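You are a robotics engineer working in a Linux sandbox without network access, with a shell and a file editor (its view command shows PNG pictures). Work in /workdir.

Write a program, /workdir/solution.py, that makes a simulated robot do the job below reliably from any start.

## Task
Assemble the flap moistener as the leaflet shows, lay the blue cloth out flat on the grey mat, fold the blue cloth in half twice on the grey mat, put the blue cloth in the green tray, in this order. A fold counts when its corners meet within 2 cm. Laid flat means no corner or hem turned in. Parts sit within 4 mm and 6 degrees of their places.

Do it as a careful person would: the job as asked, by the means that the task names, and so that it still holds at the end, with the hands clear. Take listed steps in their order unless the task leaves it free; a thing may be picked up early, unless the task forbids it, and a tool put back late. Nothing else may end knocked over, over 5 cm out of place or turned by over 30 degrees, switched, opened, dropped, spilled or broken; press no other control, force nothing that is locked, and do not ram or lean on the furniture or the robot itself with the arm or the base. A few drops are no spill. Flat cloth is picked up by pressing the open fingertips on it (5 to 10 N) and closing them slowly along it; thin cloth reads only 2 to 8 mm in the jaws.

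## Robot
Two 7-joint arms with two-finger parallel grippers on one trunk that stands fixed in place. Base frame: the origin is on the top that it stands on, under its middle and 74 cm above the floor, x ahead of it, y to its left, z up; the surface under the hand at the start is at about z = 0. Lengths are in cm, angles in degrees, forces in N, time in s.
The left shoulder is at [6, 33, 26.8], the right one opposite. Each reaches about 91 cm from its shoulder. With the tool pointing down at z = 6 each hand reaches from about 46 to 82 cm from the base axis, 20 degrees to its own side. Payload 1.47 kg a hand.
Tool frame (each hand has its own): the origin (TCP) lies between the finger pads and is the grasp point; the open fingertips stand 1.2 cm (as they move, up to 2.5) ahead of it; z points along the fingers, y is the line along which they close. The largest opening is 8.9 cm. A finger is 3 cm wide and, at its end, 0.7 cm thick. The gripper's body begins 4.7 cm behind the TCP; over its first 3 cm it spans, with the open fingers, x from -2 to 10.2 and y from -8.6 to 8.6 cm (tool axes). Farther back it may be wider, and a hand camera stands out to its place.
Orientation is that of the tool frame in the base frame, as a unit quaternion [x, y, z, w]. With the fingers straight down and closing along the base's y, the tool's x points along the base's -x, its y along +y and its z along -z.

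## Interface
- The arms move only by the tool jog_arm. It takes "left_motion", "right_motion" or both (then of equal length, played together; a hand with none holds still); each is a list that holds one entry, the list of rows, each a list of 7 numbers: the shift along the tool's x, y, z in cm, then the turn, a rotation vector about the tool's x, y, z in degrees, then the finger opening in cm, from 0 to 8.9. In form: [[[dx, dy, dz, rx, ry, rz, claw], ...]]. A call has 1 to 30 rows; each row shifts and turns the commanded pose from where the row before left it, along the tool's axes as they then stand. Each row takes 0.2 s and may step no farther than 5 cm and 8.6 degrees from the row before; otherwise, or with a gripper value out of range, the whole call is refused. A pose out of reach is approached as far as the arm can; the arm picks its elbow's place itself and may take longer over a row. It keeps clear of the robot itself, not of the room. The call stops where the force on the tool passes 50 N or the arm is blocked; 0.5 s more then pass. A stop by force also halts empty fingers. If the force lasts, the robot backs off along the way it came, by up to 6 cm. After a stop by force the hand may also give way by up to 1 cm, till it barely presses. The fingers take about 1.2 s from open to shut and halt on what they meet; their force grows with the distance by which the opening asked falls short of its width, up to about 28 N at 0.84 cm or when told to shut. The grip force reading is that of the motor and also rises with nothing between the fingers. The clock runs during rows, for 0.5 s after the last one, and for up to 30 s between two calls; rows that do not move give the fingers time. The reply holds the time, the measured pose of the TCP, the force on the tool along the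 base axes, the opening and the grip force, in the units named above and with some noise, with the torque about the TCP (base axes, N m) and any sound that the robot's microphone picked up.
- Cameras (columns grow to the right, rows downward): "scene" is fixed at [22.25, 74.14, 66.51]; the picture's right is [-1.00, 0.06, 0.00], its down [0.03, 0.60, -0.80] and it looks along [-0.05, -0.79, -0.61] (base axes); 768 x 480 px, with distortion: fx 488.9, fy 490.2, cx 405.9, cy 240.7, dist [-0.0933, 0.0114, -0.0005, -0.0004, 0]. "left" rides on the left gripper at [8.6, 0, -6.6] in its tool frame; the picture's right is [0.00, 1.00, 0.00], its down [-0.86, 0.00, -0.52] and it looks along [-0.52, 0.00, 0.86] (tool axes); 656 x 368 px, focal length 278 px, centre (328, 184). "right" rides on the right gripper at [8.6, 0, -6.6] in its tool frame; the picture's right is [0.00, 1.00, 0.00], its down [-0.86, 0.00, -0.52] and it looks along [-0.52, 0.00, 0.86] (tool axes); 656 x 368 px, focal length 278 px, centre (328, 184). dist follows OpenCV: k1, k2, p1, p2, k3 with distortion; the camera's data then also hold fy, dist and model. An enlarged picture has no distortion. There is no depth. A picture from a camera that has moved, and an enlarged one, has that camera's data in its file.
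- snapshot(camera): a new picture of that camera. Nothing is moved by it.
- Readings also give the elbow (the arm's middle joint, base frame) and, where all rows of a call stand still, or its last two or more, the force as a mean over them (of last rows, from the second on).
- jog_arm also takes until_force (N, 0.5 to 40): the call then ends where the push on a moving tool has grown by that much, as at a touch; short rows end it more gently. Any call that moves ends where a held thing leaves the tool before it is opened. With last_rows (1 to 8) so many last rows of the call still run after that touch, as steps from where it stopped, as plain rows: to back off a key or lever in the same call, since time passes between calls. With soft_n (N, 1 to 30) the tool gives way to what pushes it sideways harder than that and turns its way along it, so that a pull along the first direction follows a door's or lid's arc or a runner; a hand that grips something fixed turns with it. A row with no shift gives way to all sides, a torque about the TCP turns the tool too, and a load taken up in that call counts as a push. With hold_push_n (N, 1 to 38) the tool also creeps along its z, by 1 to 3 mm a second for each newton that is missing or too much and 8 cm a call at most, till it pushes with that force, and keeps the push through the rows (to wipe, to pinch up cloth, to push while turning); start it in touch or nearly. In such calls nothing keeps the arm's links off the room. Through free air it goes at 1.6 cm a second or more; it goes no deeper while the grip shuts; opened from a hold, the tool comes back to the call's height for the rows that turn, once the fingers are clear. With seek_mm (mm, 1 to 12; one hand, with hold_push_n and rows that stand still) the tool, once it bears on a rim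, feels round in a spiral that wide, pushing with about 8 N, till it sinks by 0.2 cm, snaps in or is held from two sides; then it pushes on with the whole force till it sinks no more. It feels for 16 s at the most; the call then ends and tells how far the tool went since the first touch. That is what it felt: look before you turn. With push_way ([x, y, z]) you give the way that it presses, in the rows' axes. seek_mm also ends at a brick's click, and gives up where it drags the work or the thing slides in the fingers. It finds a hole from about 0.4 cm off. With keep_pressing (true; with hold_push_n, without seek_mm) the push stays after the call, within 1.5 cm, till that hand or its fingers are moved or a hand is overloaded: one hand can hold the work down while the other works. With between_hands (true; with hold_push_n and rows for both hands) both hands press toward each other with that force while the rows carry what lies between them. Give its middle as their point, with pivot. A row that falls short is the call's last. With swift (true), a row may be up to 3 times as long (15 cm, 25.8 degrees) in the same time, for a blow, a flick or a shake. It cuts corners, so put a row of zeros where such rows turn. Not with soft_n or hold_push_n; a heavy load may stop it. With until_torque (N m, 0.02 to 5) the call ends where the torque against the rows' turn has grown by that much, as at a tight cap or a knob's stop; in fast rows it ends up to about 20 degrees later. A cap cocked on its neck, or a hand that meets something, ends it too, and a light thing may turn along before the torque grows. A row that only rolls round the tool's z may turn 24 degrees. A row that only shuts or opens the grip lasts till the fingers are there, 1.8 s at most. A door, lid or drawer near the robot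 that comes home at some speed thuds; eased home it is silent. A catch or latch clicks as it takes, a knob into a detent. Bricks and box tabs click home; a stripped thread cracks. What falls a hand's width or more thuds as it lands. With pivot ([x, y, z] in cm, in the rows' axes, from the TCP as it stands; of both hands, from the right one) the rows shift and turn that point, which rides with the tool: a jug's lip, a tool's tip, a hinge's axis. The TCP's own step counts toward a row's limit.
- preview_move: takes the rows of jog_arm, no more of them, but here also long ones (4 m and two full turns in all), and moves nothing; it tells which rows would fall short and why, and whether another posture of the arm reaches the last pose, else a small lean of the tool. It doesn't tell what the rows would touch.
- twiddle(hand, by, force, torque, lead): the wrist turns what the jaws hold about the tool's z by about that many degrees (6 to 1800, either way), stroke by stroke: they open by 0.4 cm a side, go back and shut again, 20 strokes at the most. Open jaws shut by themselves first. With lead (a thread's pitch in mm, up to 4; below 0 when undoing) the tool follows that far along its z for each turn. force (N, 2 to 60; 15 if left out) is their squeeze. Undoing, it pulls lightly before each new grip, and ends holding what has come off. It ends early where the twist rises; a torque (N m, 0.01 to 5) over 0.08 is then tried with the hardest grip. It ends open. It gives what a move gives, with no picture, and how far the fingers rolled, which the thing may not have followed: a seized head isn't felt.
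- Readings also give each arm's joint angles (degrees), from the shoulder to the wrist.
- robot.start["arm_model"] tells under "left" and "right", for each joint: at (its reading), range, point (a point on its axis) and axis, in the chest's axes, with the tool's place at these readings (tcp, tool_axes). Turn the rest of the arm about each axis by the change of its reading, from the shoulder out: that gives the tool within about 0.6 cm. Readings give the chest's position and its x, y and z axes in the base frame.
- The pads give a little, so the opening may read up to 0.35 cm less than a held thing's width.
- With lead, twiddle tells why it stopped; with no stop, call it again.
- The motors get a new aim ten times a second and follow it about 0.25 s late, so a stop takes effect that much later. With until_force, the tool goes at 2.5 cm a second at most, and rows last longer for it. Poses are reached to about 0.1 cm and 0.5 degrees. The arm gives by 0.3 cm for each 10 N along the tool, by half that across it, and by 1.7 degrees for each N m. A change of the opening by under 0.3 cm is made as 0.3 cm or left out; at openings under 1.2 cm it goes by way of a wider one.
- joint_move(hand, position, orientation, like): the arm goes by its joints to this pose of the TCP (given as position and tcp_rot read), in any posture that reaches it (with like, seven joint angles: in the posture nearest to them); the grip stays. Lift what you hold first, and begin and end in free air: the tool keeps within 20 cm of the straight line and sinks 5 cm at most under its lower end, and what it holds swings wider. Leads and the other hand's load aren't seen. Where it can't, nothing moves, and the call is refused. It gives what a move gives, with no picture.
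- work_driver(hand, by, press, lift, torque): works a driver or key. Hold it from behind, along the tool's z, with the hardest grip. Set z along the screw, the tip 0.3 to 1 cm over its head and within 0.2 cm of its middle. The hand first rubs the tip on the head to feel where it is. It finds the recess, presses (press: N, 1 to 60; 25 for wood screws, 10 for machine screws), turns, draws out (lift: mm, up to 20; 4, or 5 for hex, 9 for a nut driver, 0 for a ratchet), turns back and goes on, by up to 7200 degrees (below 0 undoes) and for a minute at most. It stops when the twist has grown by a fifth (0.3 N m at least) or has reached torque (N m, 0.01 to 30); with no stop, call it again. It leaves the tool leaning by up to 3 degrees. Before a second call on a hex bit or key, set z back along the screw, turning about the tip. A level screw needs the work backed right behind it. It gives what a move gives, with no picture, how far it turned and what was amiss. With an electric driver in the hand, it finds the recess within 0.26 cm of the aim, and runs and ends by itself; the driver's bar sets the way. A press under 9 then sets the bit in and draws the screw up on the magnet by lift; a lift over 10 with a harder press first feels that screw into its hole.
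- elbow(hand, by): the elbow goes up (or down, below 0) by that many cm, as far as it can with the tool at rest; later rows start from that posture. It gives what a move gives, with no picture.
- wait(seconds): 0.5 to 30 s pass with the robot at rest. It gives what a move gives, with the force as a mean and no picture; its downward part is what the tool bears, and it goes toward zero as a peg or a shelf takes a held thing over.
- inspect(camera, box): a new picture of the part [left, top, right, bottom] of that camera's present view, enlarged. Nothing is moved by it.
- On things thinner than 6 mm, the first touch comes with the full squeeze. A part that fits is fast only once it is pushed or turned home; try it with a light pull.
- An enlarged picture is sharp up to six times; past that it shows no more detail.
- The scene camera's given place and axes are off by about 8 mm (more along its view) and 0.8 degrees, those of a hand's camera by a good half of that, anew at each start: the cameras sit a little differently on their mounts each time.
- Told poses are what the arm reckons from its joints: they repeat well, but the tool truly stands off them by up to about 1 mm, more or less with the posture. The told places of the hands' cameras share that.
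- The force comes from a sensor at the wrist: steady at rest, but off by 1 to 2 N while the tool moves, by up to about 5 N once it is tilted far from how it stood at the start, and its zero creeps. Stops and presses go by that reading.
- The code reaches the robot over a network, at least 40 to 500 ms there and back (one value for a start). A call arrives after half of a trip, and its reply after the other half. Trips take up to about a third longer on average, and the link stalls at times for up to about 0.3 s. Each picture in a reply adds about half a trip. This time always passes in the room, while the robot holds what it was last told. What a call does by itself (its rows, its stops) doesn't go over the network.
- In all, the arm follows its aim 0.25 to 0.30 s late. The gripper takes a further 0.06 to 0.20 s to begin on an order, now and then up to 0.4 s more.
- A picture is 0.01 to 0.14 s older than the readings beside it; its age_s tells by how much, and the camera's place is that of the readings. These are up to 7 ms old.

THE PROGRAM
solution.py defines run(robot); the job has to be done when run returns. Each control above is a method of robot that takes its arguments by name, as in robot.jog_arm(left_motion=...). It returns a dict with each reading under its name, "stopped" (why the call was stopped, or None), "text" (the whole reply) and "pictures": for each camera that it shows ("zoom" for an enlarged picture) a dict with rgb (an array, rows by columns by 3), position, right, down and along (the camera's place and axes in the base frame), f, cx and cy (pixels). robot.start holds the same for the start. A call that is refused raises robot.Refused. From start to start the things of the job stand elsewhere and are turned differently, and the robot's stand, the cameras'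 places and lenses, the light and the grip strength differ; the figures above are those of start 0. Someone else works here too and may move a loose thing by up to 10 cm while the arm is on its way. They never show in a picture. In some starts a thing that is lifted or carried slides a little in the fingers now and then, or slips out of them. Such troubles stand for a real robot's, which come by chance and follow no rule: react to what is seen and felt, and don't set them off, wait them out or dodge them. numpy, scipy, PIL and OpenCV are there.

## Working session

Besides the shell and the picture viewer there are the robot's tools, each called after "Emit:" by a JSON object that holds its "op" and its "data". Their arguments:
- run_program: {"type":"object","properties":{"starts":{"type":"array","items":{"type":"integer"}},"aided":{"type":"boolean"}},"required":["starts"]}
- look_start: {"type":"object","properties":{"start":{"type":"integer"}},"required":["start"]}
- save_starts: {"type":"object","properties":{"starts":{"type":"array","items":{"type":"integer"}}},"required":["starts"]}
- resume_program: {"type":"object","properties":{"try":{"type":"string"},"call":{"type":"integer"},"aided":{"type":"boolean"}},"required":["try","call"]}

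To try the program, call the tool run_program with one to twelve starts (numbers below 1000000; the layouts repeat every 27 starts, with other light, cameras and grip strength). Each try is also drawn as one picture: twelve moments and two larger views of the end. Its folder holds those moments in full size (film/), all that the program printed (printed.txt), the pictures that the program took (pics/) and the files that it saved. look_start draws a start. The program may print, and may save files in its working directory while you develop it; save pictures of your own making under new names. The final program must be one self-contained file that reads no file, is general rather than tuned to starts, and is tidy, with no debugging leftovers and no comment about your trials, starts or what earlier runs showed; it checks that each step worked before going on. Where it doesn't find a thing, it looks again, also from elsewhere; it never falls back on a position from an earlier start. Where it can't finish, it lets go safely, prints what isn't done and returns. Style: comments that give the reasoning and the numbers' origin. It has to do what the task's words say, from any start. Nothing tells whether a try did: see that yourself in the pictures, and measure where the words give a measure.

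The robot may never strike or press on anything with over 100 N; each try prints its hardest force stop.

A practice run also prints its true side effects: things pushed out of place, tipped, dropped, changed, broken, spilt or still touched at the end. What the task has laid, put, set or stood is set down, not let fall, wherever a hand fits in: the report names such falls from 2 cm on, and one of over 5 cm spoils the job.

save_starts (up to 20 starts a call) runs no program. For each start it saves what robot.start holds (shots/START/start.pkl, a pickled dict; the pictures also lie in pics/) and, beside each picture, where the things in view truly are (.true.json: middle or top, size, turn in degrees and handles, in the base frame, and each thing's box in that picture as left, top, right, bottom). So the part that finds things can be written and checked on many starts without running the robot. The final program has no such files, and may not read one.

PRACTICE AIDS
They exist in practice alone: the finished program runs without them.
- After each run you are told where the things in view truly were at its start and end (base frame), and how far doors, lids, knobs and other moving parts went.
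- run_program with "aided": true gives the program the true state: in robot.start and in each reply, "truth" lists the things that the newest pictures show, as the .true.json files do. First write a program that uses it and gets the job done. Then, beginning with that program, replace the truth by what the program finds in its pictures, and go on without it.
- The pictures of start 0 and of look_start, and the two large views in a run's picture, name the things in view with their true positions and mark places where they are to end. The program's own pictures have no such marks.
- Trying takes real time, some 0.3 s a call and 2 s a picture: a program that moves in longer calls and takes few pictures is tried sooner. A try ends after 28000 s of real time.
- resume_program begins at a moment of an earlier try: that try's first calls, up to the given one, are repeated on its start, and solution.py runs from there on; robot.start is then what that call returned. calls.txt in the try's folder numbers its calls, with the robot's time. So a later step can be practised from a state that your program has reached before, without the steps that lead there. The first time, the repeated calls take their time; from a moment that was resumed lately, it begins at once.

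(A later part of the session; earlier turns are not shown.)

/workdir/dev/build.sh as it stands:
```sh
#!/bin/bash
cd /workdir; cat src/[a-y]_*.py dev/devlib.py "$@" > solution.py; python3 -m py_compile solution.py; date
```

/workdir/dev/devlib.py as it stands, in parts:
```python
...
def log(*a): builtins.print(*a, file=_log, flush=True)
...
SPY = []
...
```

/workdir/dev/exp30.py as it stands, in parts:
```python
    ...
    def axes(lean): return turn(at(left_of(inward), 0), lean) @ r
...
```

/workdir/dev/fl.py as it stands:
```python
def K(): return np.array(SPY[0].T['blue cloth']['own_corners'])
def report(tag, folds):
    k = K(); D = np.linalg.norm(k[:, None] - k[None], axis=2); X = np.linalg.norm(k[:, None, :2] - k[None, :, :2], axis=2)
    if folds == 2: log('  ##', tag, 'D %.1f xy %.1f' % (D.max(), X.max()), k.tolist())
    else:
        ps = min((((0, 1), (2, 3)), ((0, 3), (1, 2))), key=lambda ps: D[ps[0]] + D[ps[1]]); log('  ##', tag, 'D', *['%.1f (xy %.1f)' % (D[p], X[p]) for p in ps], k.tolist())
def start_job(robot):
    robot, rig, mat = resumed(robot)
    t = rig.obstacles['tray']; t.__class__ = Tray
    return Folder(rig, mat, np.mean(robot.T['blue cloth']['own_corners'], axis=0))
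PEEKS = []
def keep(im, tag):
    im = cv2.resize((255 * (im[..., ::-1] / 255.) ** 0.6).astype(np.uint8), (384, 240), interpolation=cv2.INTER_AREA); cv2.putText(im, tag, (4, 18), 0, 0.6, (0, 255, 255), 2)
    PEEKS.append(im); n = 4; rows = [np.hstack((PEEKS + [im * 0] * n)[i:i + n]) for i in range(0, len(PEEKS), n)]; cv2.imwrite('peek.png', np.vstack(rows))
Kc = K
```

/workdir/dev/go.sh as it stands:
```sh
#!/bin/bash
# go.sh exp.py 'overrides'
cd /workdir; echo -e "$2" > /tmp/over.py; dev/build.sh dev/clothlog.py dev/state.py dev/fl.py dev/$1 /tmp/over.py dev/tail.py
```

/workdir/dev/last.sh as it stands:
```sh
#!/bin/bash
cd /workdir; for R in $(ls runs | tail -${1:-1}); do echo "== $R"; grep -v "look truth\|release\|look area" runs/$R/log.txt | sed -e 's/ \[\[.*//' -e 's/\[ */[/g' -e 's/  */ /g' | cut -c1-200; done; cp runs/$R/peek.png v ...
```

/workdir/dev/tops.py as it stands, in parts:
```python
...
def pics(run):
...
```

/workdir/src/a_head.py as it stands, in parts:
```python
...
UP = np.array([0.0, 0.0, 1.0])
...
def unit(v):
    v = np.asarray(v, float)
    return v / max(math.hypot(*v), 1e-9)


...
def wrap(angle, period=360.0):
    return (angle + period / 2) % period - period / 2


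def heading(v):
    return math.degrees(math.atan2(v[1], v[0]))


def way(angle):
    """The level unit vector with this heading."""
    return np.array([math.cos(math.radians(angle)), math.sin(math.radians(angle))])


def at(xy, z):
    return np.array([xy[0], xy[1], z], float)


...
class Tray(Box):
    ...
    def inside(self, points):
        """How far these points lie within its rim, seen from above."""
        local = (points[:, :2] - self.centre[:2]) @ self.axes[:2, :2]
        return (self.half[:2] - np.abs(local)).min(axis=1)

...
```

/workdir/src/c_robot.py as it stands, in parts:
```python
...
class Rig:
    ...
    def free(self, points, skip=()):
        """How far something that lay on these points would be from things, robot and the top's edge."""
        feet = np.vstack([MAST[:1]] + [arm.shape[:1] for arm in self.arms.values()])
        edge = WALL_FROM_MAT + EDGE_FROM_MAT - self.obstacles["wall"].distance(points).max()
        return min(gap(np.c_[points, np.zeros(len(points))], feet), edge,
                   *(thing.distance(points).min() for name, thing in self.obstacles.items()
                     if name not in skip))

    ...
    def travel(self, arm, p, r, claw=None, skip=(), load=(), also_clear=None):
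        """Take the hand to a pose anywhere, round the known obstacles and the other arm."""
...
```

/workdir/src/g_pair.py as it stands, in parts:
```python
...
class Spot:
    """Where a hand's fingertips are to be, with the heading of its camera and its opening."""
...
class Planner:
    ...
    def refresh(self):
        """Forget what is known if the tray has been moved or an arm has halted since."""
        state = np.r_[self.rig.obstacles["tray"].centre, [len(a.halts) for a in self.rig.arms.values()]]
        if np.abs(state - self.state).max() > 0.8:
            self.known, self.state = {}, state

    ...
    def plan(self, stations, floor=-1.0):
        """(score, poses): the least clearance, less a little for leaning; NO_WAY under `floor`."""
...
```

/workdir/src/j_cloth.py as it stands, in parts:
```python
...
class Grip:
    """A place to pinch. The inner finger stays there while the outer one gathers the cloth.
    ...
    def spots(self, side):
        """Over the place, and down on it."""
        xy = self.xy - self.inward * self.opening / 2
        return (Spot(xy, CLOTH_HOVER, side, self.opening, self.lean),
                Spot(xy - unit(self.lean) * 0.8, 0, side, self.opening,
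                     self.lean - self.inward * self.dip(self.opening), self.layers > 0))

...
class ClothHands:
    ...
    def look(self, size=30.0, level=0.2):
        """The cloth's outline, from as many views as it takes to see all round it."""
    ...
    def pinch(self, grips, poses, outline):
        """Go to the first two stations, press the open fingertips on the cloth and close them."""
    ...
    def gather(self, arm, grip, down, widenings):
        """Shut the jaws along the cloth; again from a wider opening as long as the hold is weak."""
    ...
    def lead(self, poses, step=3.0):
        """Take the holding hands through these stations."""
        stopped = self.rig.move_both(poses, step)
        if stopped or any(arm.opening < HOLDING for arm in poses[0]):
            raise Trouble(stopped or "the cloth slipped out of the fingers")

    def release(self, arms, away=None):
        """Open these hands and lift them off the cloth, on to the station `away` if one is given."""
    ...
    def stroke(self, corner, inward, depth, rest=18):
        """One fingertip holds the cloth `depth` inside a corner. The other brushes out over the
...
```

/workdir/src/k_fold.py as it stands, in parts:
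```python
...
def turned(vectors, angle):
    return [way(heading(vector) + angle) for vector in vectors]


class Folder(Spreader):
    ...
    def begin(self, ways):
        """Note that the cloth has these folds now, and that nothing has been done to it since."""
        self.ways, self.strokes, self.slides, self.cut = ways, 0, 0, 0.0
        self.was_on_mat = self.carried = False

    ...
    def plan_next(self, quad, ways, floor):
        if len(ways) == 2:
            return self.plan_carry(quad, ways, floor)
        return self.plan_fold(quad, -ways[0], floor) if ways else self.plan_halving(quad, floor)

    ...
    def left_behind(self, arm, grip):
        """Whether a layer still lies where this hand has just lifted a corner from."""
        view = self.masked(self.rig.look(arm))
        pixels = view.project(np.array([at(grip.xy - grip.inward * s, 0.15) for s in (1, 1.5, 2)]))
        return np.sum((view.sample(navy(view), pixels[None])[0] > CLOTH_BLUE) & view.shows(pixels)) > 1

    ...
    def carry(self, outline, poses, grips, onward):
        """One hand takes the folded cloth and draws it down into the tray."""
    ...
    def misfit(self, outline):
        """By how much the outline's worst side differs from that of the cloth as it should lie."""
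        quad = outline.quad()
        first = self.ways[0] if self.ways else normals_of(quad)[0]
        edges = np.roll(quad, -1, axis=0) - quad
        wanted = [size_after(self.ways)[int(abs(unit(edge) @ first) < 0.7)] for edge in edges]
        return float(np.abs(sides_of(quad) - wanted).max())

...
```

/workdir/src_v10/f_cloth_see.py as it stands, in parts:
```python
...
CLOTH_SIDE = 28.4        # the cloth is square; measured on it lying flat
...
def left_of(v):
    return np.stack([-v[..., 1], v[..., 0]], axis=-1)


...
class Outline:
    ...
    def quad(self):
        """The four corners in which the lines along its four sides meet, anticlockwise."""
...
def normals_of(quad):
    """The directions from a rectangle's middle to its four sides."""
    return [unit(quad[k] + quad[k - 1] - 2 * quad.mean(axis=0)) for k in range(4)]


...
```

```bash
cd /workdir/dev; sed -n '40,46p' ../runs/084_start17/spy.txt | cut -c1-90; sed -n '244,252p' ../runs/084_start17/calls.txt; wc -l ../runs/084_start17/calls.txt; head -3 ../runs/084_start17/calls.txt; cat > exp34.py <<'EOF'
V = dict(p=(7.0, 5.2), layers=3, tray=(18,), wider=(0.5, 1.0), z=1.0)
def offs(job, tag):
    job.rig.robot.snapshot(camera='scene'); k = Kc(); w = np.array(job.ways); D = np.linalg.norm(k[:, None] - k[None], axis=2); X = np.linalg.norm(k[:, None, :2] - k[None, :, :2], axis=2)
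    log('  @@', tag, 'D %.1f xy %.1f' % (D.max(), X.max()), *['(%.1f %.1f z%.1f)' % (*(w @ (c[:2] - k[:, :2].mean(0))), c[2]) for c in k])
def last(tag): keep(cv2.imdecode(SPY[0].pics[-1]['pic']['png'], 1)[..., ::-1], tag)
def peek(job, tag):
    o = job.look(22, 0.7 + 0.4 * job.carried); job.ways = [max(normals_of(o.quad()), key=lambda n: n @ old) for old in job.ways]
    last(tag); offs(job, tag); log('    misfit %.1f inside %.1f' % (job.misfit(o), job.rig.obstacles['tray'].inside(o.quad()).min())); return o
def plan_k(self, quad, ways, floor):
    best, tray = (floor, None, None, None), self.rig.obstacles["tray"]
    corner = max(quad, key=lambda c: c @ sum(ways))
    grip = Grip(corner, -unit(sum(ways)), V['p'], V['layers']); half = CLOTH_SIDE / 8 ** 0.5
    hang, ahead = 2 * half - grip.depth, half - grip.depth
    rim = ahead + tray.half[0] * 1.3
    for arm, side in itertools.product(self.arms, grip.sides):
        lifting = [*grip.spots(side), Spot(grip.xy + grip.inward * 2, 4, side), Spot(grip.xy + grip.inward * hang * 0.6, hang + 4, side)]
        most, lift = self.planner.plan([{arm: spot} for spot in lifting], best[0] + 0.05)
        for onward in map(way, heading(tray.axes[:, 0]) + np.arange(45, 360, 90)) if lift else ():
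            end = tray.centre[:2] + onward * ahead
            swing = wrap(heading(onward) - heading(-grip.inward))
            laying = [Spot(end - onward * back, z, side + swing) for back, z in (V.get('lay') or (
                (rim + 2, hang + 7), (rim + 1, hang + 1), (rim - 4, hang - 1), (hang - 4, 9), (5.3, 5), (2.3, 3.5), (0, V['z'])))]
            edge = np.array([at(end - onward * (rim + 1) + left_of(onward) * s, 2) for s in (-3, 0, 3)])
            score, lay = self.planner.plan([{arm: spot} for spot in laying], best[0] + 0.05)
            score = min(score, most) - abs(swing) / 400 + min(self.rig.free(edge, ('tray',)) - 1, 0) / 2
            if lay is not None and score > best[0]: best = (score, lift + lay, {arm: grip}, onward)
    return best
def carry_k(self, outline, poses, grips, onward):
    (arm, grip), ways = next(iter(grips.items())), self.ways
    self.pinch(grips, poses[:4], outline); self.rig.look(arm); last('shut %.2f' % arm.opening)
    for wider in V['wider'] + (None,):
        lying = {arm: (arm.aim_p + 0.5 * UP, arm.aim_r, 0)}
        self.lead(poses[2:3], 2.0); lb = self.left_behind(arm, grip); last('lift %s %.2f' % (lb, arm.opening))
        if not lb or wider is None: break
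        self.lead([lying], 2.0); self.gather(arm, grip, poses[1][arm], [wider])
    self.lead(poses[3:4], 2.0); offs(self, 'hang')
    hanging = np.array([(0, 0, 16, 2.0), *((x, 0, 6, 2.0) for x in (-8, 0, 8))])
    self.rig.travel(arm, *poses[4][arm], load=[hanging]); self.centre = self.rig.obstacles["tray"].centre[:2]
    self.lead(poses[5:], 1.5); self.release([arm])
    self.begin(turned(ways, heading(onward) - heading(sum(ways)))); self.was_on_mat = self.carried = True
def run(robot):
    job = start_job(robot); job.planner.refresh(); log(V); k = Kc(); job.centre = np.array(SPY[0].T['blue cloth']['centre'][:2]); job.ways = V.get('ways', [way(0), way(90)])
    o = peek(job, 'start'); job.was_on_mat = True
    if V.get('crease'):
        global CARRY_PINCH
        CARRY_PINCH = V['p']; _, poses, grips, onward = job.plan_next(o.quad(), job.ways, -2.5); job.carry(o, poses, grips, onward)
    else:
        s, *plan = plan_k(job, o.quad(), job.ways, -2.5); log('score', s); carry_k(job, o, *plan)
    o = peek(job, 'tray')
    for rest in V['tray']:
        c = max(o.quad(), key=lambda c: c @ sum(job.ways)); job.stroke(c, unit(o.centre - c), V.get('depth', 7.5), rest); o = peek(job, 'stroke %d' % rest)
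EOF
./go.sh exp34.py ""; grep -m1 "fold toward" ../runs/084_start17/log.txt
```

```text
40 170 507.7 jog_arm {'hold_push_n': 4} L30 p[40.25, 20.58, 2.37] f[-0.2, -0.1, 3.7] o6.36
41 184 512.4 jog_arm {'hold_push_n': 4} L21 p[40.23, 20.56, 2.36] f[-0.1, -0.1, 3.8] o6.36
42 186 513.4 jog_arm {} L2 p[40.12, 20.57, 8.85] f[0.0, 0.5, -0.5] o7.15 q[-24, -8, 44, 14
43 187 515.7 jog_arm {} L8 p[33.49, 20.32, 36.31] f[-1.2, 1.0, 0.4] o8.89 q[-5, -50, 10, 1
44 187  inspect {'camera': 'left', 'box': [142, 40, 515, 249]}
45 188  snapshot {'camera': 'scene'}
46 190 519.2 jog_arm {} L13 p[31.83, 48.08, 35.82] f[-0.2, 0.1, -0.1] o8.89 q[-44, -34, 9,
244 507.7 s jog_arm
245 512.4 s jog_arm
246 513.4 s jog_arm
247 515.7 s jog_arm
248 515.8 s inspect
249 516.0 s snapshot
250 519.2 s jog_arm
251 523.3 s jog_arm
252 524.5 s jog_arm
271 ../runs/084_start17/calls.txt
1 1.2 s jog_arm
2 5.1 s joint_move
3 8.4 s joint_move
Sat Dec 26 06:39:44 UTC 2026
```

Emit:
{"op": "resume_program", "data": {"try": "084_start17", "call": 249, "aided": true}}

```text
start 17: the program ran to its end; ended at 574 s after 31 calls; force stops 0; side effects: none; picture: runs/085_start17/film.png
truly, at the start (base frame, cm): moistener foot middle [10.7, -11.5, 0.8], turned -59.0 degrees; blue well middle [28.2, -19.4, 2.6], turned -13.0 degrees; felt wick middle [41.9, -30.9, 0.9], turned -46.0 degrees; white roller middle [28.2, -30.2, 2.2], turned 11.0 degrees; steel collar middle [39.4, -18.7, 0.6], turned -66.0 degrees; blue cloth middle [27.2, 13.6, 2.4], its own corners [[25.1, 16.6, 0.1], [24.3, 3.1, 0.2], [23.0, 14.8, 4.7], [25.2, 24.0, 0.1]], 21% lying open; moistener leaflet middle [60.9, -22.1, 13.3], turned -101.0 degrees; green tray middle [27.2, -48.7, 1.1], turned -82.0 degrees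; roller chock middle [28.3, -30.2, 0.6], turned -79.0 degrees
truly, at the end (base frame, cm): moistener foot middle [10.7, -11.5, 0.8], turned -59.0 degrees; blue well middle [10.7, -11.5, 3.6], turned -59.0 degrees; white roller middle [10.6, -11.4, 5.2], turned 31.0 degrees; steel collar middle [10.6, -11.5, 6.0], turned -59.0 degrees; blue cloth middle [26.5, -51.4, 1.6], its own corners [[28.7, -48.3, 0.5], [31.0, -44.6, 0.5], [32.3, -42.6, 1.2], [32.2, -43.6, 2.0]], 26% lying open; grey mat top [28.3, 14.0, 0.0], turned -90.0 degrees; green tray top [27.2, -48.7, 0.4], turned -82.0 degrees; yellow t-shirt middle [28.8, 49.4, 5.2], its own corners (two of the hem, then the upper outer ends) [[38.5, 52.5, 4.9], [38.2, 46.0, 5.5], [31.6, 43.8, 5.0], [31.0, 55.0, 5.0]], the middle of its top edge [38.7, 49.5, 4.7], 28% lying open; folded yellow t-shirt middle [30.6, 48.8, 3.0], turned -89.0 degrees; folded yellow t-shirt middle [30.1, 49.2, 1.0], turned -91.0 degrees; green tray middle [27.2, -48.7, 1.1], turned -82.0 degrees; roller chock middle [28.3, -30.2, 0.6], turned -79.0 degrees
```

```bash
cd /workdir/dev; ./last.sh 1
```

```text
== 085_start17
{'p': (7.0, 5.2), 'layers': 3, 'tray': (18,), 'wider': (0.5, 1.0), 'z': 1.0}
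 @@ start D 1.7 xy 1.3 (-0.2 -0.2 z0.1) (0.3 0.0 z0.1) (0.4 0.5 z0.7) (-0.5 -0.4 z1.5)
 misfit 0.7 inside -59.0
score 1.986485089401701
11 pinch r 0.40 
 @@ hang D 4.1 xy 2.2 (1.5 -0.2 z17.9) (-0.2 -0.1 z18.4) (-0.5 0.1 z19.3) (-0.7 0.2 z21.4)
 @@ tray D 6.4 xy 6.3 (-2.3 -3.1 z0.5) (0.4 0.5 z0.5) (1.2 1.9 z1.9) (0.7 0.8 z2.5)
 misfit 2.8 inside 1.4
 @@ stroke 18 D 6.8 xy 6.7 (-2.5 -3.2 z0.5) (-0.0 0.2 z0.5) (1.4 2.0 z1.2) (1.2 1.0 z2.0)
 misfit 2.8 inside 1.3
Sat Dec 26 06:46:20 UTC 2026
```

View /workdir/view/a.png

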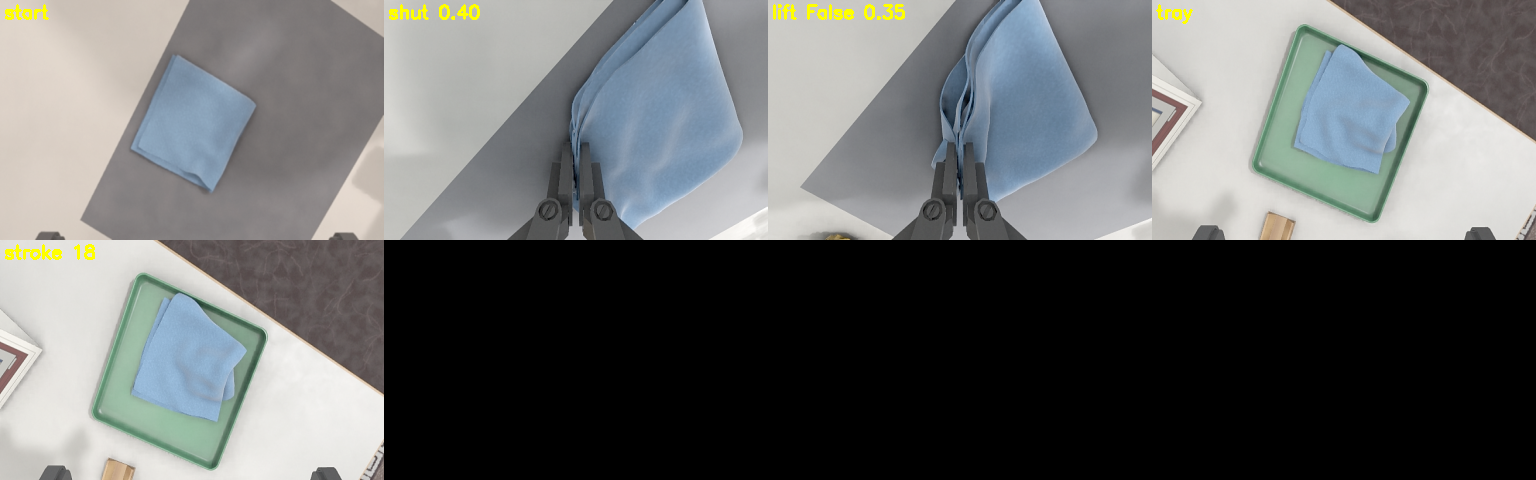

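```bash
cd /workdir; wc -l src/*.py; grep -n LEANS src/*.py
```

```text
   139 src/a_head.py
   223 src/b_arm.py
   397 src/c_robot.py
   143 src/d_camera.py
   205 src/e_room.py
   169 src/f_cloth_see.py
   158 src/g_pair.py
   352 src/h_parts.py
   484 src/i_assemble.py
   560 src/j_cloth.py
   356 src/k_fold.py
    43 src/m_run.py
  3229 total
src/g_pair.py:5:LEANS = [(0, 0), *itertools.product((14, 28), range(0, 360, 45))]      # (size, heading)
src/g_pair.py:39:            LEANS[:1] if self.stiff else LEANS if self.tip[2] > 0 else rocks))
src/i_assemble.py:234:                rig.arms.values(), range(90, 450, 180 if offset.any() else 90), LEANS[:1] if walled else LEANS):
```

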